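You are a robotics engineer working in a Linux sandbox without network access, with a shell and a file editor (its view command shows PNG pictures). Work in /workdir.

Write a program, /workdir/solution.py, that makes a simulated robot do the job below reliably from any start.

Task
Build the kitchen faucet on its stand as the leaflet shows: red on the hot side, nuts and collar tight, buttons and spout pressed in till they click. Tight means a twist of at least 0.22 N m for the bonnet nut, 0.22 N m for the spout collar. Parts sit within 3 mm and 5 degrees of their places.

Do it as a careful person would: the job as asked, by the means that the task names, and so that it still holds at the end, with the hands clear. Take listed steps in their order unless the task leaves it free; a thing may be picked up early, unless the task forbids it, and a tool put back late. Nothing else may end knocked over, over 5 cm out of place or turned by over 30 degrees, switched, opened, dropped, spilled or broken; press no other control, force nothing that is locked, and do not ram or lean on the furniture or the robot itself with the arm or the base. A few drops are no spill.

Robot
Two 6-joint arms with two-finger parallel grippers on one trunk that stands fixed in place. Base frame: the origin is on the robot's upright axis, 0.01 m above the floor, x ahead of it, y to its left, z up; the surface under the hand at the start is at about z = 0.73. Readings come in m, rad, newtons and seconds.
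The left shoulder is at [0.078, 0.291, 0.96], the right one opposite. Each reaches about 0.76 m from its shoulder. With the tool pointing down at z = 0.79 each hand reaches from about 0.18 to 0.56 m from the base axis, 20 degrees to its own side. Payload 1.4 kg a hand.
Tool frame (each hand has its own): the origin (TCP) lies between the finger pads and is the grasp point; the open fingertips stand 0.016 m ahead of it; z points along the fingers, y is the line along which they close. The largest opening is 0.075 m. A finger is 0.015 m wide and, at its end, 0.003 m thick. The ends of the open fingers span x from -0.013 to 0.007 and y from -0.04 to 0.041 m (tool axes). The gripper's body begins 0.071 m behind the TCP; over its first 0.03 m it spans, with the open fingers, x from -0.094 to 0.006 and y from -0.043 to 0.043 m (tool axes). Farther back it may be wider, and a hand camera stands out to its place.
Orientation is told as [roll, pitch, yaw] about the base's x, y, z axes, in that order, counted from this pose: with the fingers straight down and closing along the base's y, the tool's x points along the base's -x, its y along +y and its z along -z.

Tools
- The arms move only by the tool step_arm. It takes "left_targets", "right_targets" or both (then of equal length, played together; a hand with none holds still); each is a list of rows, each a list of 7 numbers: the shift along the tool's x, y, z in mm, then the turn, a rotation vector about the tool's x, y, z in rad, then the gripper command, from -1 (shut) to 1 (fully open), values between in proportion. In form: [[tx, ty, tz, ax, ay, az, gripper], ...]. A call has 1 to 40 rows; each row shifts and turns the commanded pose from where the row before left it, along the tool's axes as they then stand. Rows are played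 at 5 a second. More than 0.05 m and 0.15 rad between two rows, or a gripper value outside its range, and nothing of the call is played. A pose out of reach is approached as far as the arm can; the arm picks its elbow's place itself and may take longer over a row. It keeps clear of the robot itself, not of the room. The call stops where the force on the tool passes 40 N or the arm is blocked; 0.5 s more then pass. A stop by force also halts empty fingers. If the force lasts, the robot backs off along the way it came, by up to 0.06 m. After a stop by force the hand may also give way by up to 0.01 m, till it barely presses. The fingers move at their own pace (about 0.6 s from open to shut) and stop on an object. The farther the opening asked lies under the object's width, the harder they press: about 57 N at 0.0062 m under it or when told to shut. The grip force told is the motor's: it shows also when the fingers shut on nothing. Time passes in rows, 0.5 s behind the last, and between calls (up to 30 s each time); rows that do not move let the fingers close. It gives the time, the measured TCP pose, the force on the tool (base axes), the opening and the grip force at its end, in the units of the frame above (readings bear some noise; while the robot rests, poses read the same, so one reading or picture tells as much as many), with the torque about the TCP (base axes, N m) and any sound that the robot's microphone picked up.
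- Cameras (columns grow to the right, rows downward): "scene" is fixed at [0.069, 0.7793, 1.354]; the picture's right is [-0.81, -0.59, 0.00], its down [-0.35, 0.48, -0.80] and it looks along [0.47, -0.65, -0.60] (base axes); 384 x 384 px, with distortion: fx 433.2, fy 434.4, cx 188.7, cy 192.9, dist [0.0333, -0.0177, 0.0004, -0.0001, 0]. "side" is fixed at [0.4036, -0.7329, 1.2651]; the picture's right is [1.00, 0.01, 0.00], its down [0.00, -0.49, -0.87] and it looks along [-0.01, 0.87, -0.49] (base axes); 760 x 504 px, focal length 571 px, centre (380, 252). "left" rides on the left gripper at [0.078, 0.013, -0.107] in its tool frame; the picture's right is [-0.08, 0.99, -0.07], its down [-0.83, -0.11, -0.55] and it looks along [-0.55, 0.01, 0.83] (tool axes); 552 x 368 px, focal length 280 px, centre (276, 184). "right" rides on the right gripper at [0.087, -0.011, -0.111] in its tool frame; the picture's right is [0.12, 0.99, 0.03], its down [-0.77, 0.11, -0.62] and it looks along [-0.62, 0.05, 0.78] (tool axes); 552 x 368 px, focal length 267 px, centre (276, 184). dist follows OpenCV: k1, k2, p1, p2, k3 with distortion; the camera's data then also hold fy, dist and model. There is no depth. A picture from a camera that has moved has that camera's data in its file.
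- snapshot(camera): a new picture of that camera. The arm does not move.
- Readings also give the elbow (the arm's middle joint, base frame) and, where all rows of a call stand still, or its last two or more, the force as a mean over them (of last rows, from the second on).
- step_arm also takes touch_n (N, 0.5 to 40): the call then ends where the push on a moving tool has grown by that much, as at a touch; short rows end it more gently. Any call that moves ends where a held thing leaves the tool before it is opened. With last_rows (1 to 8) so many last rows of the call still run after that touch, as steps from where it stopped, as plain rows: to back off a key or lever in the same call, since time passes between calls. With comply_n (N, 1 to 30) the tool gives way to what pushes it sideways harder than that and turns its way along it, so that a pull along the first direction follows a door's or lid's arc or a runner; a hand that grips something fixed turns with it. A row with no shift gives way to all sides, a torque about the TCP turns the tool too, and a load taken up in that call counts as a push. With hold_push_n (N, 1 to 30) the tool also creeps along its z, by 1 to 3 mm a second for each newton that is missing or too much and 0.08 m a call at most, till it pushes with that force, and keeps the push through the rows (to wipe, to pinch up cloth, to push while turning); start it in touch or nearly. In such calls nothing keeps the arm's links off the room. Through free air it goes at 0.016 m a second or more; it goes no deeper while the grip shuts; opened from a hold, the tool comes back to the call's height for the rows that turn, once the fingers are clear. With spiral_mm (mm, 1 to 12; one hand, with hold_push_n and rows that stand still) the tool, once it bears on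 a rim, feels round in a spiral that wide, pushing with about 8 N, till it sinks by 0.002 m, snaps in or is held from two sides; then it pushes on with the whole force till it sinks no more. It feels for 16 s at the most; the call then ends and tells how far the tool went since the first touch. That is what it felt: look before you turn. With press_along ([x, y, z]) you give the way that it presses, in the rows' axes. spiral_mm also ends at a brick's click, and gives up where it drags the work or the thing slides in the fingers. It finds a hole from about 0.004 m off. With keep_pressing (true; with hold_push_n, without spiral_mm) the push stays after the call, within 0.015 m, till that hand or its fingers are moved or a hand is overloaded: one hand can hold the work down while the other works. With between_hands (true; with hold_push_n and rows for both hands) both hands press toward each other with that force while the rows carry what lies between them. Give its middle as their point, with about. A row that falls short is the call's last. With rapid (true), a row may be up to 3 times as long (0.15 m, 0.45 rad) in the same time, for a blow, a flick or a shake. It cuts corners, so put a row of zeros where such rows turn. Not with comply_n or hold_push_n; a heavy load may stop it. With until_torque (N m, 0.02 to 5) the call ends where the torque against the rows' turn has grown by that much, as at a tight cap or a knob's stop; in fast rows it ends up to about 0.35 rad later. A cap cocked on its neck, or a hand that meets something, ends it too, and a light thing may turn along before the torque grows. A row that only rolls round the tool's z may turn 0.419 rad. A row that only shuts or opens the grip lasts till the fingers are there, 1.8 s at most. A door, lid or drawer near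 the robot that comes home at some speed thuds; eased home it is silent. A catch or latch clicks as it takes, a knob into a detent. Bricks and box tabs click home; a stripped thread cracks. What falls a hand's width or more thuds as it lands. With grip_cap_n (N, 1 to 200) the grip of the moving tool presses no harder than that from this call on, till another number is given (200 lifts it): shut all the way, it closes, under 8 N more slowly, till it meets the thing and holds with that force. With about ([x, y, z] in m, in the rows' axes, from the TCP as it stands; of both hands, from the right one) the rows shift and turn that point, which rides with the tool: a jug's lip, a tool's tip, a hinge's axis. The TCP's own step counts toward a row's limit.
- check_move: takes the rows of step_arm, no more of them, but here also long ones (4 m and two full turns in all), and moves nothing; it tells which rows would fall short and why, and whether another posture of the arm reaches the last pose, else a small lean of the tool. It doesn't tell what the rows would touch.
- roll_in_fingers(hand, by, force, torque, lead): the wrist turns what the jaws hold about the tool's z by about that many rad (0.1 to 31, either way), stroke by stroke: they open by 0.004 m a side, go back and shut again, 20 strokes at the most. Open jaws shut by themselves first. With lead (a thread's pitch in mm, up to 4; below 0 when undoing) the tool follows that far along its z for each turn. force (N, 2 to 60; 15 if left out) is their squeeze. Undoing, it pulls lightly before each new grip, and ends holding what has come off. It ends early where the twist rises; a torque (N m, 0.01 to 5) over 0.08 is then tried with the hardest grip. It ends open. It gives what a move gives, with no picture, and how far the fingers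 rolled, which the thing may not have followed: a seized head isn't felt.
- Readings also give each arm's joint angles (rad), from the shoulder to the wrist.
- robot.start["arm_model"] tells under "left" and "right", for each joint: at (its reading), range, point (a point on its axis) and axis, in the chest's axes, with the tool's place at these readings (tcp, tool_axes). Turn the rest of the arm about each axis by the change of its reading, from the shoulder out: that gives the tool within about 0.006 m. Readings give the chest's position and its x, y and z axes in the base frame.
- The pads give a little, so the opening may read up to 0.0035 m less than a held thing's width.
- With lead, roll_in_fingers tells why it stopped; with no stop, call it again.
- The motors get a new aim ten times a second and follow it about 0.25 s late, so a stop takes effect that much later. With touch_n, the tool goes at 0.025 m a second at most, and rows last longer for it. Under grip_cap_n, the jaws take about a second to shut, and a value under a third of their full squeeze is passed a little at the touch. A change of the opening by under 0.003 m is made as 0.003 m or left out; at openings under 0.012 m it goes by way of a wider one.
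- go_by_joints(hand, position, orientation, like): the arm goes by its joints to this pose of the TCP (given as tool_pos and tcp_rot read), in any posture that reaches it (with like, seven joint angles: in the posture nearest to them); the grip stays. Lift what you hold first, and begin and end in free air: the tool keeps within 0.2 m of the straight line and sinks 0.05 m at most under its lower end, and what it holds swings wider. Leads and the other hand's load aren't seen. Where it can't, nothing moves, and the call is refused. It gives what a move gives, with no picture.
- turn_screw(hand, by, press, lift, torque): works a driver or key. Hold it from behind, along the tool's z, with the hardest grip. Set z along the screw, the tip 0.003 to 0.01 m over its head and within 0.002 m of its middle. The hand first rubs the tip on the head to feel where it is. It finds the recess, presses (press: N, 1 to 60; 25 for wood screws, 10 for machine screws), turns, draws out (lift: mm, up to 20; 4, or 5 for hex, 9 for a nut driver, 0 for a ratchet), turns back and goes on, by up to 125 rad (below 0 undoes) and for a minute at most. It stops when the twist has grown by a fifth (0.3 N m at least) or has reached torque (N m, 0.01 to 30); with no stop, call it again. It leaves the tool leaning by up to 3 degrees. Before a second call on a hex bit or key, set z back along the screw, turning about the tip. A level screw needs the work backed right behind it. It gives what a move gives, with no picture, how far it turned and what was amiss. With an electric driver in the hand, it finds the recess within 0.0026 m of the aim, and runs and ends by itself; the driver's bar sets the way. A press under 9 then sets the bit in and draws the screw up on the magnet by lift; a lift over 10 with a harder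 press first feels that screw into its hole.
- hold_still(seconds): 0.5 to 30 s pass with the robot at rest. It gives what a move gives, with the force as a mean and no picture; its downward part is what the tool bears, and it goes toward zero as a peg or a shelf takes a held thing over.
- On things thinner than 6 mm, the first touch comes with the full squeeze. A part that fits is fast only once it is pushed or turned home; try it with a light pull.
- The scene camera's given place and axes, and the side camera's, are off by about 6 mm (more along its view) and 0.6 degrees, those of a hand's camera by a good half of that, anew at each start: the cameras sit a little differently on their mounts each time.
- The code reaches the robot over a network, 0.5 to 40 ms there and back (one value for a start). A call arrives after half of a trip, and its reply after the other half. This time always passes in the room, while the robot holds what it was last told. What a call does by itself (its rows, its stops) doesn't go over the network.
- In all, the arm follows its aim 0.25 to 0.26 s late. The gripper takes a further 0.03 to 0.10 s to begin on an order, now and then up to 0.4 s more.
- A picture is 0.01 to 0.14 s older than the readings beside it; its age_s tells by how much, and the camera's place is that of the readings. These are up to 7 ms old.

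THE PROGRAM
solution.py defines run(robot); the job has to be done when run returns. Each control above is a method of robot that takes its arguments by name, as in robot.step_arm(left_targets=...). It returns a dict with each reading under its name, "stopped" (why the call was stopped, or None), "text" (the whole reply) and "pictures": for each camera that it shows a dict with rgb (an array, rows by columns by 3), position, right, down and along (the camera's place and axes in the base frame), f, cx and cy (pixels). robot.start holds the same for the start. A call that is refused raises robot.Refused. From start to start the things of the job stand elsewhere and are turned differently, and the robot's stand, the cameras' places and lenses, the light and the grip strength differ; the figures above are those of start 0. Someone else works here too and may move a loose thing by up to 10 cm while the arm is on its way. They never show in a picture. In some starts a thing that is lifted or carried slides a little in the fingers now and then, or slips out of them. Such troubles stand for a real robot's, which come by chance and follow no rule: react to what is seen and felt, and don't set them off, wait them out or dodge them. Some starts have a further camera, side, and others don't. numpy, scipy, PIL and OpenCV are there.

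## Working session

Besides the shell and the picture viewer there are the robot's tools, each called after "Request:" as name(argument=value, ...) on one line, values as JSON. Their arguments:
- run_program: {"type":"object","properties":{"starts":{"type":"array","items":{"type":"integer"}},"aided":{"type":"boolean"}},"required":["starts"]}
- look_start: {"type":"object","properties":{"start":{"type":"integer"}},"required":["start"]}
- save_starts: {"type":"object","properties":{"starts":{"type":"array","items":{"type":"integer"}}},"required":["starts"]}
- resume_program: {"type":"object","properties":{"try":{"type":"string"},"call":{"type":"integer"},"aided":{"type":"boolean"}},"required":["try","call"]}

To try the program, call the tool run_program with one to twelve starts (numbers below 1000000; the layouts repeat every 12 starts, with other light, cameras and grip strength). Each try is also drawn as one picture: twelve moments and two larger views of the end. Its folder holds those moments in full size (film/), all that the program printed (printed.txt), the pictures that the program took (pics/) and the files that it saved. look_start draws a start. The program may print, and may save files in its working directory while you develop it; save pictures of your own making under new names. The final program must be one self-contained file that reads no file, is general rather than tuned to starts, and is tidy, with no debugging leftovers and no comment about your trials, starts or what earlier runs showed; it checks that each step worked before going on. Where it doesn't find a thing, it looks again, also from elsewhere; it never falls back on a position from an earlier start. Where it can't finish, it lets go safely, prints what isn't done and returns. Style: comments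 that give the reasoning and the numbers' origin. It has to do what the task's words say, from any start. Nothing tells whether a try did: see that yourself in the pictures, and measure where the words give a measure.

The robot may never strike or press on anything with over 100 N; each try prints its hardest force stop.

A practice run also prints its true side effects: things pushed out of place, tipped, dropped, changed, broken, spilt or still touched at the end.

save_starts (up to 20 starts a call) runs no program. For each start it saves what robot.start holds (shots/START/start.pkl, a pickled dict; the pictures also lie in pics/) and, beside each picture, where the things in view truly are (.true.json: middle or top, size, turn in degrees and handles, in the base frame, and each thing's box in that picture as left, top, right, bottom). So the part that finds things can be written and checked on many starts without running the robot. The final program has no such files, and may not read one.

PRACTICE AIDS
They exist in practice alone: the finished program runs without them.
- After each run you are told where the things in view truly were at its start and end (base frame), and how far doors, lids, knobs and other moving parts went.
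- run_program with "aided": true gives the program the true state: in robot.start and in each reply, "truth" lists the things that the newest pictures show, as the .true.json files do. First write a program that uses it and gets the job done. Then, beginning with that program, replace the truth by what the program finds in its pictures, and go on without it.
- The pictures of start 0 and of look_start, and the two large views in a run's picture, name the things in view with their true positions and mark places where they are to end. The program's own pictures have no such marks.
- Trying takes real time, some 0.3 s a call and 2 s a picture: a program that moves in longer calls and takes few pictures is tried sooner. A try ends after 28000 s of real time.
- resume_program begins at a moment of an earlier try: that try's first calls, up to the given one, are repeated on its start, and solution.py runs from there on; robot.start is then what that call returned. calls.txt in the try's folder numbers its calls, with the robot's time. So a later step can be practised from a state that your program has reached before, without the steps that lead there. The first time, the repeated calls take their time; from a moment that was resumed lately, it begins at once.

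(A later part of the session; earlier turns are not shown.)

```bash
cd /workdir; cat src/90_job.py src/85_fitting.py; cat dev/m8.py
```

```text
# ---------------------------------------------------------------------------------------------
# The job
# ---------------------------------------------------------------------------------------------

# The leaflet's steps as (kind, colour, side), with +1 for the hot side.
STEPS = [("plate", None, 0), ("cartridge", "red", 1), ("cartridge", "blue", -1),
         ("nut", None, 1), ("nut", None, -1), ("collar", None, 0),
         ("bell", None, 1), ("bell", None, -1), ("lever", None, 1), ("lever", None, -1),
         ("button", "red", 1), ("button", "blue", -1), ("spout", None, 0)]


def survey(arms):
    """Calibrates the arms and finds the things; each one found improves the calibration."""
    try:
        scene = Scene(arms, sweep(arms, 0))
    except Trouble as trouble:
        print(f"Looking again, since {trouble}.")
        scene = Scene(arms, sweep(arms, 3))
    for _ in range(2):
        scene.find(scene.views)
        scene.adjust()
    scene.find_tall_things()
    seek_out(scene, scene.views, TABLE_AREA, 6)
    scene.things += [under for thing in scene.things for under in scene.support(thing)]
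    scene.find_tall_things()
    scene.find_bare_spots()
    return scene


def locate(seat):
    """The part for a seat. One that got lost is sought where it was last, then everywhere."""
    scene, views = seat.scene, []
    lost = scene.last_seen.get(seat.name)
    if lost and seat.name in scene.missing:
        on_seat = [lost.at(lifted(seat.pose, height * MM) @ spin(2, turn))
                   for height in np.arange(0, seat.edges[0] + 2, 2)
                   for turn in (0, yaw_of(inv(seat.pose) @ lost.pose))]
        seek_out(scene, views, lost.place[:2] + [[-0.18], [0.18]], 3, on_seat)
    if seat.name in scene.missing:
        seek_out(scene, views, TABLE_AREA, 8)
    parts = [thing for thing in scene.things if thing.name == seat.name]
    if not parts:
        raise Trouble(f"the {seat.name[0]} is not to be found")
    return max(parts, key=lambda part: (seat.bears(part),
                                        seat.side * scene.stand.local(part.place)[1]))


AWKWARD = 5  # the cost from which on it may pay to move a part before it is fitted


def make_way(scene, cost_now, limit):
    """Turns the spout in its block if that brings some cost under a limit."""
    best = (limit, None)
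    for spout in [thing for thing in scene.things if thing.kind == "spout"]:
        stands = spout.pose
        for turn in np.radians([45, -45, 70, -70]):
            spout.pose = goal = stands @ spin(2, turn)
            then = cost_now(best[0])
            spout.pose = stands
            if then < best[0]:
                cost, arm, grip = plan_carry(scene, spout, stands, goal, 0, False, True)
                best = min(best, (then + cost / 4, arm, spout, grip, turn), key=FIRST)
    if best[1]:
        dbg('MAKE WAY', round(best[0], 1), best[1].side, round(np.degrees(best[3].tilt)), np.degrees(best[4]))
        swivel(scene, *best[1:])
    return bool(best[1])


def set_free(scene, part):
    """Makes room round a part that is hard to take. False if there is no need or no way."""
    cost = min(ease_of(scene, part, part.pose), 40)
    if cost < AWKWARD + 2:
        return False
    if make_way(scene, lambda limit: ease_of(scene, part, part.pose, limit), cost - 4):
        return True
    if part.kind in ("cartridge", "plate"):  # the one would topple, the other leave its rest
        return False
    cost, arm, tool, shift = plan_slide(scene, part, cost - 4)
    if arm:
        dbg('FREE', round(cost, 1), arm.side, round(np.degrees(np.arccos(-tool[2, 2]))), shift * 1000, bend_of(inverse(arm.base, tool)).round(2))
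        slide(scene, arm, part, tool, shift)
    return bool(arm)


def relay(seat, part, cost):
    """Moves a part to a place from which either hand can fit it at less than that cost."""
    scene = seat.scene
    nearest = [min(scene.arms, key=lambda arm: norm(arm.foot - place))
               for place in (part.place, seat.pose[:3, 3])]
    for place in free_places(scene, part, nearest, 3):
        first, arm, grip = plan_carry(scene, part, part.pose, place, 0.03, False)
        if arm:
            there = best_turn(scene, arm, part, place, grip, 0.03, False)[1] @ inv(grip.tool)
            second = plan_carry(scene, part, there, seat.pose, seat.rise)[0]
            if first + second < cost - 2.5:
                dbg('RELAY', place[:2, 3] * 1000, arm.side, round(np.degrees(grip.tilt)), round(first, 1), round(second, 1))
                pick_up(scene, arm, part, grip)
                set_down(scene, arm, place)
                return True
    return False


def take(seat):
    """Gets the seat's part into a hand, on or over the seat. Returns the arm, or nothing if
    the part was only brought nearer."""
    scene, fine = seat.scene, seat.name[0] != "spout"  # the spout is turned once it stands
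    for arm in scene.arms:
        if arm.load:
            sight_grip(arm)
            break
    else:
        part = seat.part = locate(seat)
        rise, fine = (0.01, True) if seat.bears(part) else (seat.rise, fine)

        def plan(limit):
            return plan_carry(scene, part, part.pose, seat.pose, rise, fine, limit=limit)

        cost, arm, grip = plan(60)
        dbg('PART', part, round(cost, 1), arm and (arm.side, round(np.degrees(grip.tilt))))
        if cost > AWKWARD and part.kind == "spout":
            if make_way(scene, lambda limit: plan(limit)[0], min(cost, 40) - 4):
                return None
        elif cost > AWKWARD and not seat.bears(part):
            if set_free(scene, part) or relay(seat, part, cost):
                return None
        if not arm:
            raise Trouble(f"no hand can take the {part} where it is")
        if seat.bears(part):
            grasp(scene, arm, part, grip)
            return arm
        pick_up(scene, arm, part, grip)
    hover(scene, arm, seat.pose, seat.rise, fine)
    return arm


def recover(seat, keep_hold):
    """After a failed step: draws the hands clear and notes if the part's place is unknown.
    A part that is not to be kept in the hand is set down."""
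    scene = seat.scene
    for arm in scene.arms:
        if arm.load and arm.width > 2 * MM:
            arm.follow([raised(arm, arm.q, seat.rise * t) for t in (0.25, 0.5, 0.75, 1)], pace=0.4)
            if keep_hold and arm.holds:
                return
            for place in free_places(scene, arm.load, [arm], 1):
                set_down(scene, arm, place)
        elif norm(arm.q - arm.parking) > 0.2:
            let_go(arm)
    if seat.part and seat.part not in scene.things and scene.last_seen.get(seat.name) is not seat.part:
        scene.lose(seat.part)


def install(seat):
    scene, failures = seat.scene, 0
    for _ in range(12):
        try:
            arm = take(seat)
            if arm:
                Fitting(seat, arm).finish()
            if arm and seat.is_filled():
                scene.things.remove(seat.part)
                scene.stand.shape = scene.stand.carrying(seat.part.at(seat.pose)).shape
                return
        except Trouble as trouble:
            failures += 1
            dbg('TROUBLE', trouble)
            with suppress(Trouble):
                recover(seat, keep_hold=failures % 2 or seat.name[0] == "spout")
            if failures == MOST_FAILURES:
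                raise
    raise Trouble("it does not go home")


MOST_FAILURES = 8
# ---------------------------------------------------------------------------------------------
# Fitting a part to the stand
# ---------------------------------------------------------------------------------------------

# Heights of a part's underside (mm over the table), found by touch: when it is home, when it
# clears all that is built, and at each edge on which it can come to rest between the two.
HEIGHTS = {"plate": (SLAB, RIM, [RIM]), "cartridge": (48, RIM, [RIM]),
           "nut": (59, 109, [88, 73.5]), "collar": (54, RIM, [RIM]), "bell": (54, 109, [77, 58]),
           "lever": (87.7, 109, [109, 101]), "button": (104, 109, [109]),
           "spout": (54, 80, [78])}
PUSHED, CLICKING = ("cartridge", "button", "spout"), ("button", "spout")
THREAD = 5  # mm that a nut or collar stands above its seat before it is turned
TIGHT = 0.22  # N m, as the task asks
WRIST_FRICTION = 0.17  # N m, the most by which the twist reads too high


class Seat:
    """A part's place on the stand: on the side +1 or -1 of its middle (0)."""

    def __init__(self, scene, kind, colour, side):
        self.scene, self.name, self.side = scene, (kind, colour), side
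        self.part, self.clicks = None, sum(arm.clicks for arm in scene.arms)
        home, clear, edges = HEIGHTS[kind]
        self.clear, self.edges = clear - home, np.array(edges) - home
        self.on_stand = pose(np.array([0, side * PITCH, home]) * MM * scene.size,
                             UP * side * np.pi / 2 * (kind == "lever"))  # levers point outward
        self.pose = scene.stand.pose @ self.on_stand
        self.rise, self.looks = (self.clear + 13) * MM, 0

    @property
    def clicked(self):
        return sum(arm.clicks for arm in self.scene.arms) > self.clicks

    def bears(self, part):
        return norm((part.place - self.pose[:3, 3])[:2]) < 6 * MM

    def is_filled(self):
        """Whether the part is home: by its click, or else by a look from the side, where its
        height shows best."""
        scene, part = self.scene, self.part
        if part.kind in CLICKING:
            home = self.clicked
        else:
            views = look_at(scene, part.point(0, 0, 15), 1, slope=55)
            stand = copy(scene.stand)
            fit(stand, views, spread(3, 2.5, 0.6, 0.4), [part])
            seen = part.at(stand.pose @ self.on_stand @ spin(2, yaw_of(inv(self.pose) @ part.pose)))
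            merit = fit_loose(seen, views, spread(0.5, 3.5, 1.5, 2.5), [stand])
            [note(view, seen, stand) for view in views]
            if merit < 0.8 * LEAST_MERIT[part.kind]:
                scene.lose(part)
                raise Trouble(f"the {part} is not seen on its seat")
            part.pose, self.looks = scene.stand.pose @ inv(stand.pose) @ seen.pose, self.looks + 1
            dbg(f'SIDE {merit:.2f}', gap(self.pose, part.pose) * 1000, truth(part))
            # A part that looks a little high each time it has been fitted is only seen so.
            home = gap(self.pose, part.pose)[2] < (1.5 + 0.5 * self.looks) * MM
        turn = wrap(yaw_of(inv(self.pose) @ part.pose), PERIODS.get(part.kind, 1e-9))
        return home and abs(turn) < np.radians(2.5 + 0.5 * self.looks)


class Fitting:
    """Brings a held part to its seat, by sight (one picture shows both) and then by feel.

    Heights are in mm above the seat."""

    def __init__(self, seat, arm):
        self.seat, self.arm, self.grip = seat, arm, arm.grip
        self.built = seat.scene.stand
        self.part, self.stand = arm.load, self.built.at(self.built.pose)
        self.mm = MM * self.part.size
        self.period = None if self.part.kind == "spout" else PERIODS.get(self.part.kind)
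        self.can_push = abs(self.grip.tilt) < 0.65  # else the soft wrist bends away
        self.farther, self.doubt = 1.0, 1.2  # mm that the part is farther off than it looks

    def goal(self, height):
        """The part's pose at a height, in the nearest of its equal turns."""
        T = self.stand.pose @ self.seat.on_stand @ pose(UP * height * self.mm)
        return T @ spin(2, self.turn - wrap(self.turn, self.period) if self.period else self.turn)

    @property
    def turn(self):
        return yaw_of(inv(self.stand.pose @ self.seat.on_stand) @ self.part.pose)

    @property
    def height(self):
        return (inv(self.goal(0)) @ self.part.pose)[2, 3] / self.mm

    def sight_stand(self, view):
        """The readings place the stand only to some millimetres, and differently by posture."""
        anew = self.built.at(self.built.pose)
        fit(anew, [view], spread(3, 2.5, 0.6, 0.4), [self.part])
        merit, self.stand = max([(fit(stand, [view], spread(1.3, 1, 0.4, 0.3), [self.part]), stand)
                                 for stand in (self.stand, anew)], key=FIRST)
        return merit

    def look(self):
        if not self.arm.holds:
            raise Trouble(f"the {self.part} has slipped")
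        view = self.arm.look()
        merit = sight_held(self.arm, view, [self.stand])
        stand_merit = self.sight_stand(view)
        note(view, self.part, self.stand)
        self.sight = unit(self.part.place - view.eye)
        self.part.pose = moved(self.part.pose, self.sight * self.farther * MM)
        self.hold = inv(view.tool) @ self.part.pose
        dbg(f'  look {merit:.2f} {stand_merit:.2f} h {self.height:.1f}', gap(self.part.pose, self.goal(self.height))[:2] * 1000, (gap(self.part.pose, self.goal(self.height))[3:] * 1000).astype(int))

    def move(self, height, pace=0.5):
        self.arm.follow(self.arm.line(self.goal(height) @ inv(self.hold)), pace=pace)
        self.look()

    def arc(self):
        """The part's shift and turn as the shoulder alone lifts it, and the shoulder's turn,
        per metre of height. One joint moves much more truly than six."""
        way = jacobian(self.arm.base, self.arm.q, self.part.place)[:, 1]
        return way / way[2], np.eye(6)[1] / way[2]

    def aim(self, edge):
        """Holds the part where the shoulder alone will lower it past an edge."""
        play = 0.9 if self.part.kind in ("nut", "bell", "lever") else 0.55
        for _ in range(10):
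            arc = self.arc()[0]
            miss = gap(self.part.pose, self.goal(edge)) + arc * 5 * MM
            allowed = gauge(play, 3, 1.2, 0.3 if self.part.kind == "plate" else 1.5) \
                @ (np.eye(6) - np.outer(arc * [1, 1, 0, 1, 1, 1], np.eye(6)[2]))
            if within(allowed, miss):
                return
            if within(gauge(7, 7, 3, 3), miss):
                steer(self.arm, self.part.place, miss, allowed)
                self.look()
            else:
                self.move(edge + 7)

    def dip(self, height):
        """Lowers the part toward a height with the shoulder alone."""
        arm, turn = self.arm, self.arc()[1] * (height - self.height) * self.mm
        rest = arm.rest(arm.motors)
        arm.play([rest + t * turn + lead * np.sign(turn) for t in np.linspace(0.2, 1, 5)
                  for lead in (BREAKAWAY, FRICTION / 2)])
        self.look()

    def touched(self, edge):
        """The part rests on an edge, so its height is known, and with that the one thing that
        a picture tells badly: how far off it is."""
        slope = self.doubt * self.sight[2]
        farther = self.doubt * slope / (slope ** 2 + 1) * np.clip(edge - self.height, -2, 2)
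        self.farther, self.doubt = self.farther + farther, self.doubt / np.hypot(slope, 1)
        self.part.pose = moved(self.part.pose, self.sight * farther * MM)
        self.hold = inv(self.arm.tool) @ self.part.pose

    def feel(self, force=2.5, strokes=16):
        """Slides the part to and fro under a light push, mostly along the line of sight; True
        once it sinks. The wrist does it in single pulses, whose lead follows from how far the
        last ones got."""
        arm, kind, middle = self.arm, self.part.kind, self.goal(self.height)
        along, start, q = unit(self.sight * [1, 1, 0]), arm.motors, arm.q
        down = arm.effort(q, -UP * force, self.part.place)
        down[1] = FRICTION[1] + max(down[1], -4 * MM * self.arc()[1][1])
        twist = 0.06 * (kind in ("cartridge", "lever"))  # these are keyed
        J = jacobian(arm.base, q, self.part.place)[[0, 1, 5]] * [0, 0, 0, 1, 1, 1]
        J[2] *= bool(self.period)
        leads = np.full((2, 6), 0.025 + 0.012 * force) * [1, 1, 1, 1, 1, 0.4]
        for k in range(strokes):
            spoke = 1.8 * along * np.cos(2.75 * k) + 0.9 * np.cross(UP, along) * np.sin(2.75 * k)
            goal = moved(middle, np.r_[spoke * (1 + k / 25) * MM, UP * twist * np.sin(1.1 * k)])
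            miss = gap(forward(arm.base, q + arm.motors - start) @ self.hold, goal)
            dbg('   feel', (miss - gap(middle, goal))[[0, 1, 2, 5]] * 1000, (leads[:, 3:].ravel() * 1000).astype(int))
            if miss[2] > 2.5 * MM:
                break
            change, before = np.linalg.pinv(J) @ miss[[0, 1, 5]], arm.motors
            used = np.array([change < -0.0015, change > 0.0015])
            rest = arm.rest(np.r_[start[:3], before[3:]]) + down
            arm.play([rest + 2 * change + np.diff(leads * used, axis=0)[0], rest + change])
            lack = (change - arm.motors + before) * np.sign(change)
            leads = np.clip(leads + used * np.clip(1.5 * lack, -0.015, 0.015), 0.015, 0.13)
        self.look()
        return miss[2] > 1.5 * MM

    def press(self, force):
        arm = self.arm
        rest, lead = arm.rest(arm.motors), arm.effort(arm.q, -UP * force, self.part.place)
        with suppress(Trouble):  # a stop on force: the look tells how far it got
            arm.play([rest + lead * t for t in np.linspace(0, 1, 9)[1:]])
        arm.relax()
        self.look()
        dbg('PRESS', force, round(self.height, 1), truth(self.part))

    def pass_edge(self, edge):
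        """True if the part gets past an edge. A push fit goes no farther by itself, so there
        only a push tells."""
        past = edge - min(3, 0.55 * edge)
        if self.height > edge + 9:
            self.move(edge + 3)
        for felt in range(3):
            if self.height > past:
                self.dip(edge - 7)
                dbg('DIP', edge, round(self.height - edge, 1), round(self.farther, 1), truth(self.part))
            if self.height > past and self.part.kind in PUSHED and edge == self.seat.edges[-1]:
                self.press(24 if self.can_push else 6)
            if self.height < past or felt == 2:
                break
            if not felt:
                self.touched(edge)
            sunk = self.feel()
            dbg('FELT', edge, round(self.height - edge, 1), round(self.farther, 1), truth(self.part))
            if not sunk:
                break
        return self.height < past

    def enter(self):
        """Gets the part past the edges on which it may come to rest."""
        seat = self.seat
        self.look()
        if self.height < seat.edges[-1] - 3:
            return
        if self.height > seat.clear > seat.edges[0]:
            settle(self.arm, self.goal(seat.clear + 8) @ inv(self.hold), gauge(2, 6, 1.5, 3), 3)
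        for _ in range(4):
            self.aim(seat.edges[0])
            if all(self.pass_edge(edge) for edge in seat.edges):
                return
            self.move(seat.edges[0] + 8)
        raise Trouble(f"the {self.part} does not go on")

    def square_up(self):
        """Sets the part upright and turns it the right way. False if the arm does not go so far."""
        for left in range(4, -1, -1):
            turn = wrap(self.turn, PERIODS.get(self.part.kind, 1e-9))
            upright = self.goal(self.height)
            upright = upright @ spin(2, yaw_of(inv(upright) @ self.part.pose))
            lean = norm(gap(upright, self.part.pose)[3:]) * (left > 2)
            q = inverse(self.arm.base, upright @ spin(2, np.linspace(0, -turn, 9)[1:]) @ inv(self.hold))
            q = q[np.minimum.accumulate(self.arm.slack(q)) > 0]
            if max(abs(turn), 0.7 * lean) < np.radians(1.5) or not len(q) or not left:
                return abs(turn) < np.radians(3)
            self.arm.follow(q, pace=0.4)
            self.look()
            dbg('SWING', round(np.degrees(self.turn), 1), truth(self.part))

    def home(self):
        """Takes the part the rest of the way down, or as far as its thread."""
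        kind = self.part.kind
        end = THREAD * (kind in THREADED)
        for _ in range(4):
            if kind != "cartridge" and self.height > end + 6:
                self.move(max(end - 2, self.height - 15), pace=0.3)
        if kind in PUSHED and not self.can_push:
            return
        for again, force in enumerate((28, 35, 42) if kind in PUSHED else (8, 10, 12)):
            if again and kind != "spout":
                self.feel(6, 6)
            if (again or kind in PERIODS) and not self.square_up() and kind == "spout":
                return
            self.press(force)
            if self.seat.clicked if kind in CLICKING else self.height < end + 2.2:
                return
        if kind in CLICKING or self.height > end + 7:
            raise Trouble(f"the {self.part} does not go home")

    def sight_fitted(self):
        """Looks at the part, out of the fingers, on its seat's axis."""
        view, heights = self.arm.look(), np.arange(THREAD + 1)
        self.part.pose = self.goal(self.height)
        self.sight_stand(view)
        wholes = [self.stand.carrying(self.part.at(self.goal(height))) for height in heights]
        best = np.argmax([fit(whole, [view], spread(0.7, 0.7, 0.2, 0.2)) for whole in wholes])
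        self.stand.pose = wholes[best].pose
        self.part.pose = self.goal(heights[best])
        note(view, self.part, self.stand); dbg(f'  fitted h {self.height:.0f}', truth(self.part))

    def regrip(self):
        """Takes the part anew, with the hand turned back as far as it has room to go. Returns
        the aims for a clockwise stroke."""
        arm = self.arm
        arm.relax()
        arm.set_grip(self.grip.width + 0.012)
        if not arm.aim_known:
            arm.fix_aim()
        turns = spin(2, np.arange(-24, 25) * 0.13 + arm.q[0])

        def tools(axis):
            return axis @ spin(2, -yaw_of(axis)) @ turns @ self.grip.tool

        skin = hand_skin(arm, round(arm.width / MM))
        room = self.seat.scene.clearance(np.array(
            [apply(tool, skin[skin[:, 2] < -0.045]) for tool in tools(self.seat.pose)]))
        q = inverse(arm.base, tools(self.goal(np.clip(self.height, 0, THREAD))))
        runs = ndimage.label((arm.slack(q) > 0.13) & (room > 0.01))[0]
        if np.sum(runs > 0) < 5:
            raise Trouble(f"there is no room to turn the {self.part}")
        now = np.nanargmin(np.where(runs, norm(q - arm.q), np.nan))
        end, begin = np.flatnonzero(runs == runs[now])[[0, -1]]
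        arm.follow(q[now:begin + 1])
        self.sight_fitted()
        stroke = tools(self.part.pose)[end:begin + 1][::-1]
        settle(arm, stroke[0], gauge(1.5, 2, 1.5, 5), 4)
        arm.set_grip(0, grip_cap_n=200)
        q = inverse(arm.base, stroke)
        q = q[np.isfinite(q).all(axis=1)]
        return arm.aims_along(arm.motors + q - q[:1])

    def tighten(self):
        """The thread has three turns; a stroke makes about half of one. Each begins with a short
        turn and a pause, in which the twist is read. Where the twist rises later on, the stroke
        stops, since turning on would roll the fingers off the part."""
        arm, twists = self.arm, [0]
        arm.load = None
        for _ in range(20):
            aims = self.regrip() + arm.effort(arm.q, -UP * 3) * [1, 1, 1, 0, 0, 0]
            for k in range(min(3, len(aims))):
                arm.play(aims[[k, k, k]])
                twists.append(arm.twist)
                dbg('TWIST', k, arm.twist, (arm.aim - arm.motors) * 1000, arm.width)
                if twists[-1] > TIGHT + WRIST_FRICTION:
                    return
                if twists[-1] < WRIST_FRICTION:
                    break
            with suppress(Trouble):
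                arm.play(np.r_[aims[k + 1:], aims[-1:]], until_torque=TIGHT)
        raise Trouble(f"the {self.part} does not get tight")

    def finish(self):
        """Fits the part and lets go of it."""
        self.enter()
        self.home()
        if self.part.kind in THREADED:
            self.tighten()
        self.part.pose = self.built.pose @ inv(self.stand.pose) @ self.goal(self.height)
        self.seat.scene.things.append(self.part)
        let_go(self.arm)

MOST_FAILURES=3
def main(robot):
    if 'BLOB' in globals(): S,more=restore(robot,BLOB)
    else:
        S=survey([Arm(robot,'left'),Arm(robot,'right')]);more=dict(n=0,hot=S.hot_side())
    hot=more.get('hot',1)
    for n,(kind,colour,y) in list(enumerate(STEPS))[more['n']:]:
        keep(S,n=n,hot=hot);install(Seat(S,kind,colour,y*hot))
    for a in S.arms:travel(S,a,a.parking)
    print('DONE')
```

```bash
cd /workdir; cat src/60_find.py src/50_fit.py
```

```text
# ---------------------------------------------------------------------------------------------
# Finding the things on the table
# ---------------------------------------------------------------------------------------------

class Plan:
    """The table seen from above: views projected onto a level plane and averaged, which
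    leaves sharp only what lies at that plane's height."""

    def __init__(self, views, low, high, known=(), cell=1.25 * MM):
        self.views, self.low, self.cell = views, np.array(low), cell
        self.pictures = [view.weighted(known) for view in views]
        self.edge_maps = {}
        self.shape = tuple(np.ceil((np.array(high) - low) / cell).astype(int))

    def spot(self, index):
        return self.low + np.array(index) * self.cell

    def spots_every(self, step):
        return self.spot(np.dstack(np.indices(self.shape))[::step, ::step])

    def mean(self, height, feature):
        """Near and steep views count most."""
        weights = np.zeros(self.shape + (1,), np.float32)
        total = weights * feature(np.zeros((8, 8, 3), np.float32))[0, 0]
        for view, picture in zip(self.views, self.pictures):
            ahead = view.eye[:2] + 0.3 * view.pose[:2, 2] - self.low
            a, b = (np.clip((ahead + s) / self.cell, 0, self.shape).astype(int) for s in (-0.33, 0.33))
            if (b - a).min() < 8:
                continue
            K = np.array([[view.f, 0, view.centre[0]], [0, view.f, view.centre[1]], [0, 0, 1]])
            M = K @ view.pose[:3, :3].T @ np.c_[[0, self.cell, 0], [self.cell, 0, 0],
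                                               np.r_[self.spot(a), height] - view.eye]
            flat = cv2.warpPerspective(picture, M, (b - a)[::-1].tolist(),
                                       flags=cv2.INTER_LINEAR | cv2.WARP_INVERSE_MAP)
            found = feature(np.ascontiguousarray(flat[..., :3])) * flat[..., 3:]
            total[a[0]:b[0], a[1]:b[1]] += found
            weights[a[0]:b[0], a[1]:b[1]] += flat[..., 3:]
        return total / (weights + 0.05), weights[..., 0]

    def edges(self, height):
        """Edges as vectors at twice their angle, so that light-dark and dark-light add up."""
        def doubled(tones):
            gx, gy = (cv2.Scharr(tones, -1, d, 1 - d, scale=1 / 32) for d in (0, 1))
            v = cv2.merge([cv2.transform(c, np.ones((1, 3))) for c in (gx * gx - gy * gy, 2 * gx * gy)])
            size = np.sqrt(cv2.magnitude(*cv2.split(v)))[..., None]
            return v / (size * (size + 2 * EDGE_CONTRAST) + 1e-9)

        if height not in self.edge_maps:
            self.edge_maps[height] = self.mean(height, doubled)[0]
        return self.edge_maps[height]

    def match(self, height, points, angles):
        """How well an outline (points, and the angles of their normals) about each cell lies
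        on edges. Straight grain averages out."""
        n = int(norm(points).max() / self.cell) + 3
        cells = np.stack(np.mgrid[-n:n + 1, -n:n + 1], axis=-1)
        near = np.exp(-norm(cells[:, :, None] - points / self.cell) ** 2)
        return sum(cv2.filter2D(self.edges(height)[..., k], -1, near @ wave(2 * angles) / near.sum())
                   for k, wave in enumerate((np.cos, np.sin)))

    def rings(self, height, radius):
        a = np.arange(90) * np.pi / 45
        return self.match(height, radius * np.c_[np.cos(a), np.sin(a)], a)

    def squares(self, height, half):
        along, sides = (v.ravel() for v in np.meshgrid(np.linspace(-1, 1, 30), np.arange(4) * np.pi / 2))
        return np.max([self.match(height, half * np.c_[np.cos(a) - along * np.sin(a),
                                                       np.sin(a) + along * np.cos(a)], a)
                       for a in sides + np.radians(np.arange(0, 90, 7.5))[:, None]], axis=0)

    def patches(self, height, hue):
        """By how much a spot of a button's size has more of a hue than what is round it."""
        mean, weights = self.mean(height, lambda tones: (tones @ np.float32(hue))[..., None])
        spot, around = (cv2.GaussianBlur(mean[..., 0] * (weights + 0.05), (0, 0), r / self.cell)
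                        / (cv2.GaussianBlur(weights, (0, 0), r / self.cell) + 1e-3)
                        for r in (4 * MM, 14 * MM))
        return (spot - around) * weights / (weights + 0.05)

    def summits(self, score, count):
        index = np.argwhere((score == ndimage.maximum_filter(score, 15)) & (score > 0.02))
        return self.spot(index[np.argsort(-score[tuple(index.T)])[:count]])

    def rows_of_three(self, score, pitch):
        """The middles and yaws, best first, of three summits in a row."""
        score, found = ndimage.maximum_filter(score, 7) + 0.2 * score, []
        yaws = np.radians(np.arange(-90, 90, 0.5))
        ways = np.c_[-np.sin(yaws), np.cos(yaws)] * pitch
        for spot in self.summits(score, 12):
            three = [ndimage.map_coordinates(score, (spot + s * ways - self.low).T / self.cell,
                                             order=1) for s in (-1, 0, 1)]
            merit = np.min(three, axis=0) + np.mean(three, axis=0)
            found.append((merit.max(), spot, [yaws[merit.argmax()]]))
        return [each[1:] for each in sorted(found, key=lambda each: -each[0])]


TABLE_AREA = (-0.1, -1.0), (0.9, 1.0)  # all that the hands can reach, and a little more


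def table_height(views):
    """The height at which the views agree best on the wood's grain."""
    def grain(tones):
        grey = tones[..., 1]
        return np.clip(grey - cv2.blur(grey, (7, 7)), -0.01, 0.01)[..., None]

    plan, heights = Plan(views, *TABLE_AREA, cell=2 * MM), TABLE + np.arange(-24, 25, 3) * MM
    sharp = []
    for height in heights:
        mean, weights = plan.mean(height, grain)
        sharp.append(np.average(mean[..., 0] ** 2, weights=weights ** 2))
    top = np.maximum(np.array(sharp) - np.sort(sharp)[-4], 0)
    return np.average(heights, weights=top)


# The circles (radius, height over the table; mm) by which each kind stands out from above.
RINGS = {"stand": [(15, 70), (10, 70)], "plate": [(15.3, 24)], "nut": [(19.1, 18), (7.7, 18)],
         "collar": [(17.8, 26), (10.2, 26), (21.4, 18)], "lever": [(16.9, 16), (5.2, 16), (19, 9)],
         "bell": [(20.8, 33), (8.1, 33), (24.2, 29)], "strip": [(10.7, 9)]}
HUES = {"red": (1, -0.8, -0.2), "blue": (-0.8, -0.2, 1)}
# The turn after which a part looks the same; the others are round.
PERIODS = {"cartridge": np.pi, "lever": 2 * np.pi, "spout": 2 * np.pi, "plate": np.pi}
REST = 12  # mm, the height of the two rests under the plate
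# The merit that a fit must have: between that of the thing itself and that of its look-alikes.
LEAST_MERIT = {"stand": 0.4, "plate": 0.53, "strip": 0.5, "nut": 0.52, "button": 0.45,
               "collar": 0.41, "lever": 0.39, "bell": 0.36, "spout": 0.32, "cartridge": 0.33}


def has_colour(thing, views):
    """Whether its body has more of its hue than the wood round it."""
    more = [-1.0]
    for view in views:
        if view.shows(thing.point(0, 0, 9)[None])[0]:
            column, row = view.project(thing.point(0, 0, 9)).round().astype(int)
            hue = view.tones @ np.float32(HUES[thing.colour])
            more.append(hue[row - 2:row + 3, column - 2:column + 3].mean() - np.median(hue))
    dbg('  hue', thing, max(more), thing.place * 1000)
    return max(more) > 0.1


class Scene:
    """What is known of the table and the things on it."""

    def __init__(self, arms, views):
        self.arms, self.views, self.things = arms, views, []
        self.size = 0.97  # kits come some percent smaller than the measured one
        self.rays = matched_rays(views)
        calibrate(arms, views, self.rays)
        self.table = table_height(views)
        # The shelf and the arms' feet, with the 18 mm that the robot wants to keep from them.
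        robot = Shape().box(-150, 153, -448, 448, 827, 923)
        for arm in arms:
            robot.turned([(62, 900), (62, 1050)], *arm.foot[:2] / MM)
        self.robot, self.tall_things = robot.solids, []
        self.stand = self.bare = None
        self.missing = [("strip", None)] + [step[:2] for step in STEPS]
        self.last_seen = {}
        self.find_stand()

    def guesses(self, plan, kind, colour=None):
        """Spots that look like the thing from above, each with the yaws worth trying."""
        mm = MM * self.size
        yaws = np.arange(0, PERIODS.get(kind, 0.01), 0.2 if kind == "cartridge" else 0.1)
        if colour:
            score = plan.patches(self.table + (9 if kind == "button" else 20) * mm, HUES[colour])
        elif kind == "spout":  # by the block that it stands in
            score = plan.squares(self.table + 26 * mm, 30 * mm)
        else:
            each = [plan.rings(self.table + h * mm, r * mm) for r, h in RINGS[kind]]
            score = (np.mean(each, axis=0) + np.min(each, axis=0)) / 2
        if kind in ("stand", "plate"):
            return plan.rows_of_three(score, PITCH * mm)[:2]
        if kind == "strip":
            return [((a + b) / 2, [-np.arctan2(*(a - b))])
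                    for a, b in combinations(plan.summits(score, 8), 2)
                    if abs(norm(a - b) - 60 * mm) < 5 * mm]
        return [(spot, yaws) for spot in plan.summits(score, 3 if kind == "spout" else 7)]

    def best_views(self, thing, views, count):
        """The nearest views that show most of a thing."""
        near = sorted(views, key=lambda view: norm(view.eye - thing.place))[:3 * count]
        worth = [len(seen) / seen.most / norm(view.eye - thing.place) ** 2
                 for view in near for seen in [Sighting(thing, view, self.things)]]
        return [near[k] for k in np.argsort(worth)[::-1][:count] if worth[k] > 0.3 * max(worth)]

    def find_stand(self):
        """The views still disagree by millimetres, so each judges by itself. The stand's long
        edges then make the calibration good enough for the small things."""
        tried = []
        for (spot, yaws), size in product(self.guesses(Plan(self.views, *TABLE_AREA), "stand"),
                                          (0.94, 0.97, 1.0)):
            stand = Thing("stand", pose([*spot, self.table], UP * yaws[0]), size)
            merits = [fit(copy(stand), [view], spread(3, 3, 0.3, 0.7))
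                      for view in self.best_views(stand, self.views, 6)]
            tried.append((np.mean(merits + [0]), stand))
        self.stand = max(tried, key=FIRST)[1]
        self.things, self.size = [self.stand], self.stand.size
        self.adjust(seek=(5, 3, 2))
        views = self.best_views(self.stand, self.views, 6)
        dbg('  stand', [round(t[0], 2) for t in tried], merit_of([Sighting(self.stand, view) for view in views]))
        if merit_of([Sighting(self.stand, view) for view in views]) < LEAST_MERIT["stand"]:
            raise Trouble("the stand is not to be seen")

    def find(self, views, area=TABLE_AREA, also=()):
        """Adds the missing things that the views show to the known ones; also holds further
        ways in which one may stand. Returns the places worth another look: near misses, then
        blind spots."""
        plan, groups, tried = Plan(views, *area, self.things), [also] if also else [], []
        for kind, colour in dict.fromkeys(self.missing):
            height = self.table + (kind == "plate") * REST * MM * self.size
            groups += [[Thing(kind, pose([*spot, height], UP * yaw), self.size, colour)
                        for yaw in yaws] for spot, yaws in self.guesses(plan, kind, colour)]
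        for group in groups:
            kind, best = group[0].kind, self.best_views(group[0], views, 5)
            under = self.support(group[0])
            thing = max(group, key=lambda t: merit_of([Sighting(t, v, under) for v in best[:3]], 2))
            doubt = spread(3 if kind == "cartridge" else 1.5, 0.8, 0.05 + (kind == "spout"), 4)
            merit = fit_loose(thing, best, doubt, self.things + under)
            if not thing.colour or has_colour(thing, best):
                tried.append((merit / LEAST_MERIT[kind], thing))
        tried.sort(key=lambda each: -each[0] * LEAST_MERIT[each[1].kind])
        for merit, thing in tried:
            if merit > 1 and thing.name in self.missing and self.has_room(thing):
                dbg('  found', thing, f'{merit:.2f}', thing.place * 1000)
                self.add(thing)
        near_misses = [thing.place[:2] for merit, thing in tried
                       if merit > 0.75 and thing.name in self.missing and self.has_room(thing)]
        spots = plan.spots_every(16).reshape(-1, 2)
        seen = ndimage.uniform_filter(plan.mean(self.table, np.sign)[1], 32)[::16, ::16].ravel()
        reach = cdist(spots, [arm.foot[:2] for arm in self.arms]).min(axis=1)
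        in_reach = (reach < 0.72) & ((spots[:, 0] > 0.19) | (np.abs(spots[:, 1]) > 0.48))
        order = np.argsort(seen + 2 * norm(spots - self.stand.place[:2]) ** 2)
        return near_misses + list(spots[order][in_reach[order]])

    def hot_side(self):
        """Reads the stand's labels by their colour and turns its frame so that they lie in
        front (-x). Returns the side (+1 or -1 along y) of the red one."""
        patch = np.array(list(product(range(37, 56), range(80, 124), [SLAB]))) * MM * self.size
        inks = {}  # by how much the letters' red, green and blue are brighter than the stand
        for x, y in product((-1, 1), repeat=2):
            points, found = apply(self.stand.pose, patch * [x, y, 1]), []
            for view in self.best_views(self.stand, self.views, 10):
                shown = view.shows(points) & ~np.any(
                    [thing.hides(points + UP * MM, view.eye, 0) for thing in self.things], axis=0)
                if shown.mean() > 0.9:
                    column, row = view.project(points[shown]).round().astype(int).T
                    tones = view.tones[row, column]
                    letters = tones.sum(axis=1) >= np.percentile(tones.sum(axis=1), 80)
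                    found.append(tones[letters].mean(axis=0) - tones[~letters].mean(axis=0))
            inks[x, y] = np.median(found or [np.zeros(3)], axis=0)
        front = max((-1, 1), key=lambda x: (inks[x, -1] + inks[x, 1]).sum())
        hot = max((1, -1), key=lambda y: inks[front, y] @ [1, 0, -1])
        dbg('labels', front, hot, [(v * 100).round() for v in inks.values()])
        self.stand.pose = self.stand.pose @ spin(2, np.pi * (front > 0))
        return -front * hot

    def find_bare_spots(self):
        """Spots on the table, each with its distance from all that is neither wood nor a known
        thing. Shadows change the wood's brightness, but hardly its hue."""
        plan = Plan(self.views, *TABLE_AREA, self.things, cell=4 * MM)
        tones, weights = plan.mean(self.table, lambda tones: tones)
        hues = np.diff(tones) * ((weights + 0.05) / (weights + 1e-6))[..., None]
        wood = (norm(hues - np.median(hues[weights > 1], axis=0)) < 0.06) & (weights > 0.2)
        points = np.dstack([plan.spots_every(1), np.full(plan.shape, self.table + 0.012)])
        for thing in self.things:
            if thing.kind != "plate":  # which hides its rests
                wood |= thing.distance(points) < 0.015
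        room = ndimage.distance_transform_edt(ndimage.median_filter(wood, 3)) * plan.cell
        self.wood = wood  # dbg(
        self.bare = np.dstack([points[..., :2], room])[::4, ::4].reshape(-1, 3)

    def support(self, thing):
        """The block or rest, if any, that a thing has under it on the table."""
        kind, height = dict(spout="block", plate="rest").get(thing.kind), thing.place[2] - self.table
        return [Thing(kind, lifted(thing.pose, -height), thing.size)] if kind and height < 0.02 else []

    def add(self, thing):
        self.missing.remove(thing.name)
        self.things.append(thing)

    def lose(self, thing):
        if thing in self.things:
            self.things.remove(thing)
        self.missing.append(thing.name)
        self.last_seen[thing.name] = thing

    @property
    def headroom(self):
        """The height of the tallest thing whose place is not known."""
        return max([SHAPES[kind].skin[:, 2].max() for kind, _ in self.missing], default=0.0)

    def has_room(self, thing):
        core = np.array([thing.point(0, 0, z) for z in (5, 15)])
        return all(other.distance(core).min() > 4 * MM for other in self.things
                   if {thing.kind, other.kind} != {"block", "spout"})

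    def clearance(self, points, but=None, far=0.03):
        """How far points (in the last but one axis) keep from the things and the robot."""
        least = np.min([solid.distance(points) for solid in self.robot + self.tall_things], axis=0)
        middle = points.reshape(-1, 3).mean(axis=0)
        within = norm(points - middle).max() + far
        for thing in self.things:
            if thing is not but and norm(thing.place - middle) < within + thing.shape.radius:
                least = np.minimum(least, thing.distance(points, far))
        return least.min(axis=-1)

    def find_tall_things(self):
        """Whatever else stands high on the table, such as the leaflet, is only to be kept clear
        of: its hull is taken from the spots where matched sight lines meet."""
        self.tall_things = []
        first, ray_a, second, ray_b = self.rays
        poses = np.array([view.pose for view in self.views])
        a = np.einsum("nij,nj->ni", poses[first, :3, :3], ray_a)
        b = np.einsum("nij,nj->ni", poses[second, :3, :3], ray_b)
        between, across = poses[second, :3, 3] - poses[first, :3, 3], np.cross(a, b)
        depth = (np.cross(between, b) * across).sum(axis=1) / norm(across) ** 2
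        spots = poses[first, :3, 3] + a * depth[:, None]
        spots = spots[(norm(across) > 0.15) & (np.abs((between * unit(across)).sum(axis=1)) < MM)
                      & (depth > 0.15) & (spots[:, 2] > self.table + 0.015)]
        spots = spots[self.clearance(spots[:, None]) > 0.015]
        near = cdist(spots, spots)
        dense = (near < 0.03).sum(axis=1) > 6
        count, label = connected_components(near[dense][:, dense] < 0.05)
        for group in (spots[dense][label == k] for k in range(count)):
            if len(group) > 30 and norm(np.ptp(group, axis=0)) > 0.05:
                self.tall_things.append(Solid(np.r_[group, group * [1, 1, 0] + UP * self.table]))

    def adjust(self, seek=(), reaches=(2, 1.5, 1, 1)):
        """Refines the arms' calibration, the table's height, the kit's size and the things'
        places together: all things stand upright on one level table and are of one size.

        seek: for the first rounds, how far (mm) to search for each thing in each view."""
        for thing in self.things:
            height = self.table + (thing.kind == "plate") * REST * MM * self.size
            thing.pose = pose([*thing.place[:2], height], UP * yaw_of(thing.pose))
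        adjustment = Adjustment(self.arms, self.views,
                                [0.02, 0.03] + [0.02, 0.02, 0.1] * len(self.things))
        first, count = adjustment.first, len(adjustment.doubt)
        for turn, (far, reach) in enumerate([(far, 2) for far in seek] + [(0, r) for r in reaches]):
            if turn <= len(seek):
                seen = [(k, n, Sighting(thing, view, self.things))
                        for k, view in enumerate(self.views) for n, thing in enumerate(self.things)
                        if norm(thing.place - view.eye) < 0.6 and thing.kind not in ("spout", "strip", "block")]
            H, g = adjustment.meeting(self.rays, 0.7)
            for k, n, sighting in seen:
                thing = sighting.thing = self.things[n]
                if len(sighting) < (100 if far else 15):
                    continue
                if far:
                    step = search([sighting], spread(far, far / 3, 0.1, far / 10))
                    sighting.thing = thing.at(moved(thing.pose, step))
                dH, dg = sighting.equations(reach)
                dg += dH[:, :6] @ gap(thing.pose, sighting.thing.pose)
                link = np.zeros((7, count))
                link[:6] = -carried(thing.place - sighting.view.eye) @ adjustment.link(k)
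                link[[2, 6, 0, 1, 5], first + np.r_[0, 1, 2 + 3 * n + np.arange(3)]] = 1
                H, g = H + link.T @ dH @ link, g + link.T @ dg
            step = adjustment.step(H, g)
            self.table, self.size = self.table + step[0], self.size * (1 + step[1])
            for thing, (x, y, yaw) in zip(self.things, step[2:].reshape(-1, 3)):
                thing.pose = moved(thing.pose, [x, y, step[0], 0, 0, yaw])
                thing.size = self.size


# ---------------------------------------------------------------------------------------------
# Fitting a shape's edges to pictures
# ---------------------------------------------------------------------------------------------

class Thing:
    """A shape at a pose and size."""

    def __init__(self, kind, at, size, colour=None):
        self.kind, self.pose, self.size, self.colour = kind, at, size, colour
        self.shape, self.name = SHAPES[kind], (kind, colour)

    def __str__(self):
        return f"{self.colour} {self.kind}" if self.colour else self.kind

    @property
    def place(self):
        return self.pose[:3, 3]

    def at(self, T):
        twin = copy(self)
        twin.pose = T
        return twin

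    def carrying(self, other):
        """A thing made of this one and another, as they stand."""
        both, T = self.at(self.pose), inv(self.pose) @ other.pose
        both.shape = self.shape.joined(other.shape, pose(T[:3, 3] / self.size, rotvec(T[:3, :3])))
        return both

    def local(self, points):
        return (points - self.place) @ self.pose[:3, :3] / self.size

    def point(self, x, y, z):
        return apply(self.pose, np.array([x, y, z]) * MM * self.size)

    def distance(self, points, far=0.03):
        """Clearance of each point from the thing, up to far."""
        points, least = self.local(points), np.full(points.shape[:-1], far / self.size)
        for solid in self.shape.solids:
            near = norm(points - solid.middle) < solid.radius + least
            least[near] = np.minimum(least[near], solid.distance(points[near]))
        return least * self.size

    def hides(self, points, eye, swell):
        points, eye = self.local(points), self.local(eye)
        hidden, lines = np.zeros(len(points), bool), unit(points - eye)
        for solid in self.shape.solids:
            to = solid.middle - eye
            near = ~hidden & (to @ to - (lines @ to) ** 2 < (solid.radius + 2 * abs(swell)) ** 2)
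            if near.any():
                hidden[near] = solid.hides(points[near], eye, swell)
        return hidden


class Sighting:
    """Those edges of a thing that a view can see, past the hand and the other things."""

    def __init__(self, thing, view, others=()):
        self.thing, self.view = thing, view
        edges, eye = thing.shape.edges, thing.local(view.eye)
        self.index = np.arange(len(edges))[::max(1, int(norm(eye) / 0.17))]
        edges = edges[self.index]
        along, radius = edges[:, 3:6], edges[:, 6:]
        toward = eye - edges[:, :3]
        toward -= along * (toward * along).sum(axis=1, keepdims=True)
        share = np.minimum(np.abs(radius) / (norm(toward)[:, None] + 1e-9), 1)
        toward = unit(toward)
        points = edges[:, :3] + np.abs(radius) * share * toward \
            + radius * np.sqrt(1 - share ** 2) * np.cross(along, toward)
        world = apply(thing.pose, points * thing.size)
        seen = (share[:, 0] < 0.6) & view.shows(world)
        for other in (thing, *[o for o in others if o is not thing]):
            if seen.any():
                swell = (-0.3 if other is thing else 0.8) * MM
                seen[seen] = ~other.hides(world[seen], view.eye, swell)
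        self.points, self.along, self.most = points[seen], along[seen], len(seen)
        self.index = self.index[seen]

    def __len__(self):
        return len(self.points)

    def outline(self):
        """The samples in the room and in the picture, with the edges' normals there."""
        world = apply(self.thing.pose, self.points * self.thing.size)
        pixels = self.view.project(world)
        ahead = self.view.project(world + self.along @ self.thing.pose[:3, :3].T * 1e-4)
        return world, pixels, unit(ahead - pixels) @ [[0, 1], [-1, 0]]

    def profiles(self, pixels, normals, steps):
        """Across each edge: the slope that way, and how well the picture's edge lines up."""
        slope = self.view.slopes(pixels[:, None] + normals[:, None] * steps[:, None])
        nx, ny = normals.T[..., None, None]
        across = norm(slope[..., :3] * nx + slope[..., 3:] * ny)
        return across, (across / (norm(slope) + 1e-9)) ** 6

    def peaks(self, pixels, normals, reach):
        """For each sample, the offset (px) of the likeliest edge across it, and its merit."""
        steps = np.arange(-int(3 * reach) - 2, int(3 * reach) + 3) * PROFILE_STEP
        across, lined_up = self.profiles(pixels, normals, steps)
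        before, here, after = across[:, :-2], across[:, 1:-1], across[:, 2:]
        offset = steps[1:-1] + PROFILE_STEP / 2 * (before - after) \
            / np.minimum(before - 2 * here + after, -1e-9)
        merit = np.where((here >= before) & (here > after), here / (here + EDGE_CONTRAST)
                         * lined_up[:, 1:-1] / (1 + (offset / reach) ** 2), 0)
        best = np.arange(len(pixels)), merit.argmax(axis=1)
        return np.where(merit[best] > 0, offset[best], 0), merit[best]

    def merit(self, reach=1.0):
        """Near 0 on bare wood, 0.5 and more where the edges are there."""
        return self.peaks(*self.outline()[1:], reach)[1] if len(self) else np.zeros(0)

    def pulls(self, world, pixels, normals):
        """How far (px) each edge moves with the thing's shift, turn and growth."""
        view, lever = self.view, world - self.thing.place
        depth = (world - view.eye) @ view.pose[:3, 2]
        pull = np.c_[normals * view.f, -(normals * (pixels - view.centre)).sum(axis=1)]
        pull = pull @ view.pose[:3, :3].T / depth[:, None]
        return np.c_[pull, np.cross(lever, pull), (lever * pull).sum(axis=1)]

    def equations(self, reach):
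        """Normal equations for the thing's shift, turn and growth."""
        if not len(self):
            return np.zeros((7, 7)), np.zeros(7)
        outline = self.outline()
        offset, merit = self.peaks(*outline[1:], reach)
        J, weight = self.pulls(*outline), (merit / (0.7 * reach)) ** 2
        return J.T @ (J * weight[:, None]), J.T @ (offset * weight)


EDGE_CONTRAST = 0.02  # slope of log brightness per pixel at which an edge counts half
PROFILE_STEP = 0.6    # px


def spread(sideways, height, lean, yaw):
    """The covariance of a pose that may well be off by so many mm and degrees."""
    return np.diag(np.r_[np.array([sideways, sideways, height]) * MM,
                         np.radians([lean, lean, yaw])] ** 2)


def search(sightings, covariance):
    """The step, from a grid over all likely ones, that lays most edges on slopes."""
    sightings = [(s, s.outline()) for s in sightings if len(s) > 5]
    if not sightings:
        return np.zeros(6)
    root = np.linalg.cholesky(covariance)
    J = np.vstack([s.pulls(*outline)[:, :6] for s, outline in sightings]) @ root
    sizes, ways = np.linalg.svd(J / np.sqrt(len(J)), full_matrices=False)[1:]
    mesh = 0.6  # px by which the edges move from one trial to the next
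    while np.prod(2 * np.floor(2.6 * sizes / mesh) + 1) > 4000:
        mesh *= 1.1
    trials = np.array(list(product(*[np.arange(-n, n + 1) * mesh / max(size, 1e-9) for size in sizes
                                     for n in [int(2.6 * size / mesh)]]))) @ ways
    trials = trials[norm(trials) < 3]
    some = np.arange(0, len(J), 1 + len(J) // 700)
    at = (trials @ J[some].T / PROFILE_STEP).round().astype(int)
    far = np.abs(at).max() + 2
    across, lined_up = np.concatenate(
        [s.profiles(*outline[1:], np.arange(-far, far + 1) * PROFILE_STEP)
         for s, outline in sightings], axis=1)
    merit = ndimage.gaussian_filter1d(across / (across + 2 * EDGE_CONTRAST) * lined_up, mesh)
    score = merit[some, at + far].mean(axis=1) * (1 - 0.012 * norm(trials) ** 2)
    return root @ trials[score.argmax()]


def merit_of(sightings, reach=1.0):
    return np.concatenate([s.merit(reach) for s in sightings] + [np.zeros(5)]).mean()


def fit(thing, views, covariance, others=()):
    """Moves a thing onto its edges in the views; returns the merit of the fit."""
    expected, prior = thing.pose, inv(covariance)
    thing.pose = moved(expected, search([Sighting(thing, v, others) for v in views], covariance))
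    sightings = [Sighting(thing, view, others) for view in views]
    for reach in (2, 1.5, 1, 1, 0.8):
        H, g = prior.copy(), prior @ gap(thing.pose, expected)
        for sighting in sightings:
            dH, dg = sighting.equations(reach)
            H, g = H + dH[:6, :6], g + dg[:6]
        thing.pose = moved(thing.pose, np.linalg.solve(H, g))
    return merit_of(sightings)


def fit_loose(thing, views, covariance, others):
    """Like fit. A cartridge's square stem looks the same after a quarter turn, so both ways
    are tried, and the lugs decide."""
    merit = fit(thing, views, covariance, others)
    if thing.kind == "cartridge":
        turned = thing.at(thing.pose @ spin(2, np.pi / 2))
        merit_turned = fit(turned, views, spread(0.7, 0.7, 0.2, 3), others)
        if merit_turned > merit + 0.01:
            merit, thing.pose = merit_turned, turned.pose
    return merit


def carried(lever):
    """Takes a shift and turn at one point to those at a point that far from it."""
    K = np.eye(6)
    K[:3, 3:] = -np.cross(np.eye(3), lever)
    return K
```

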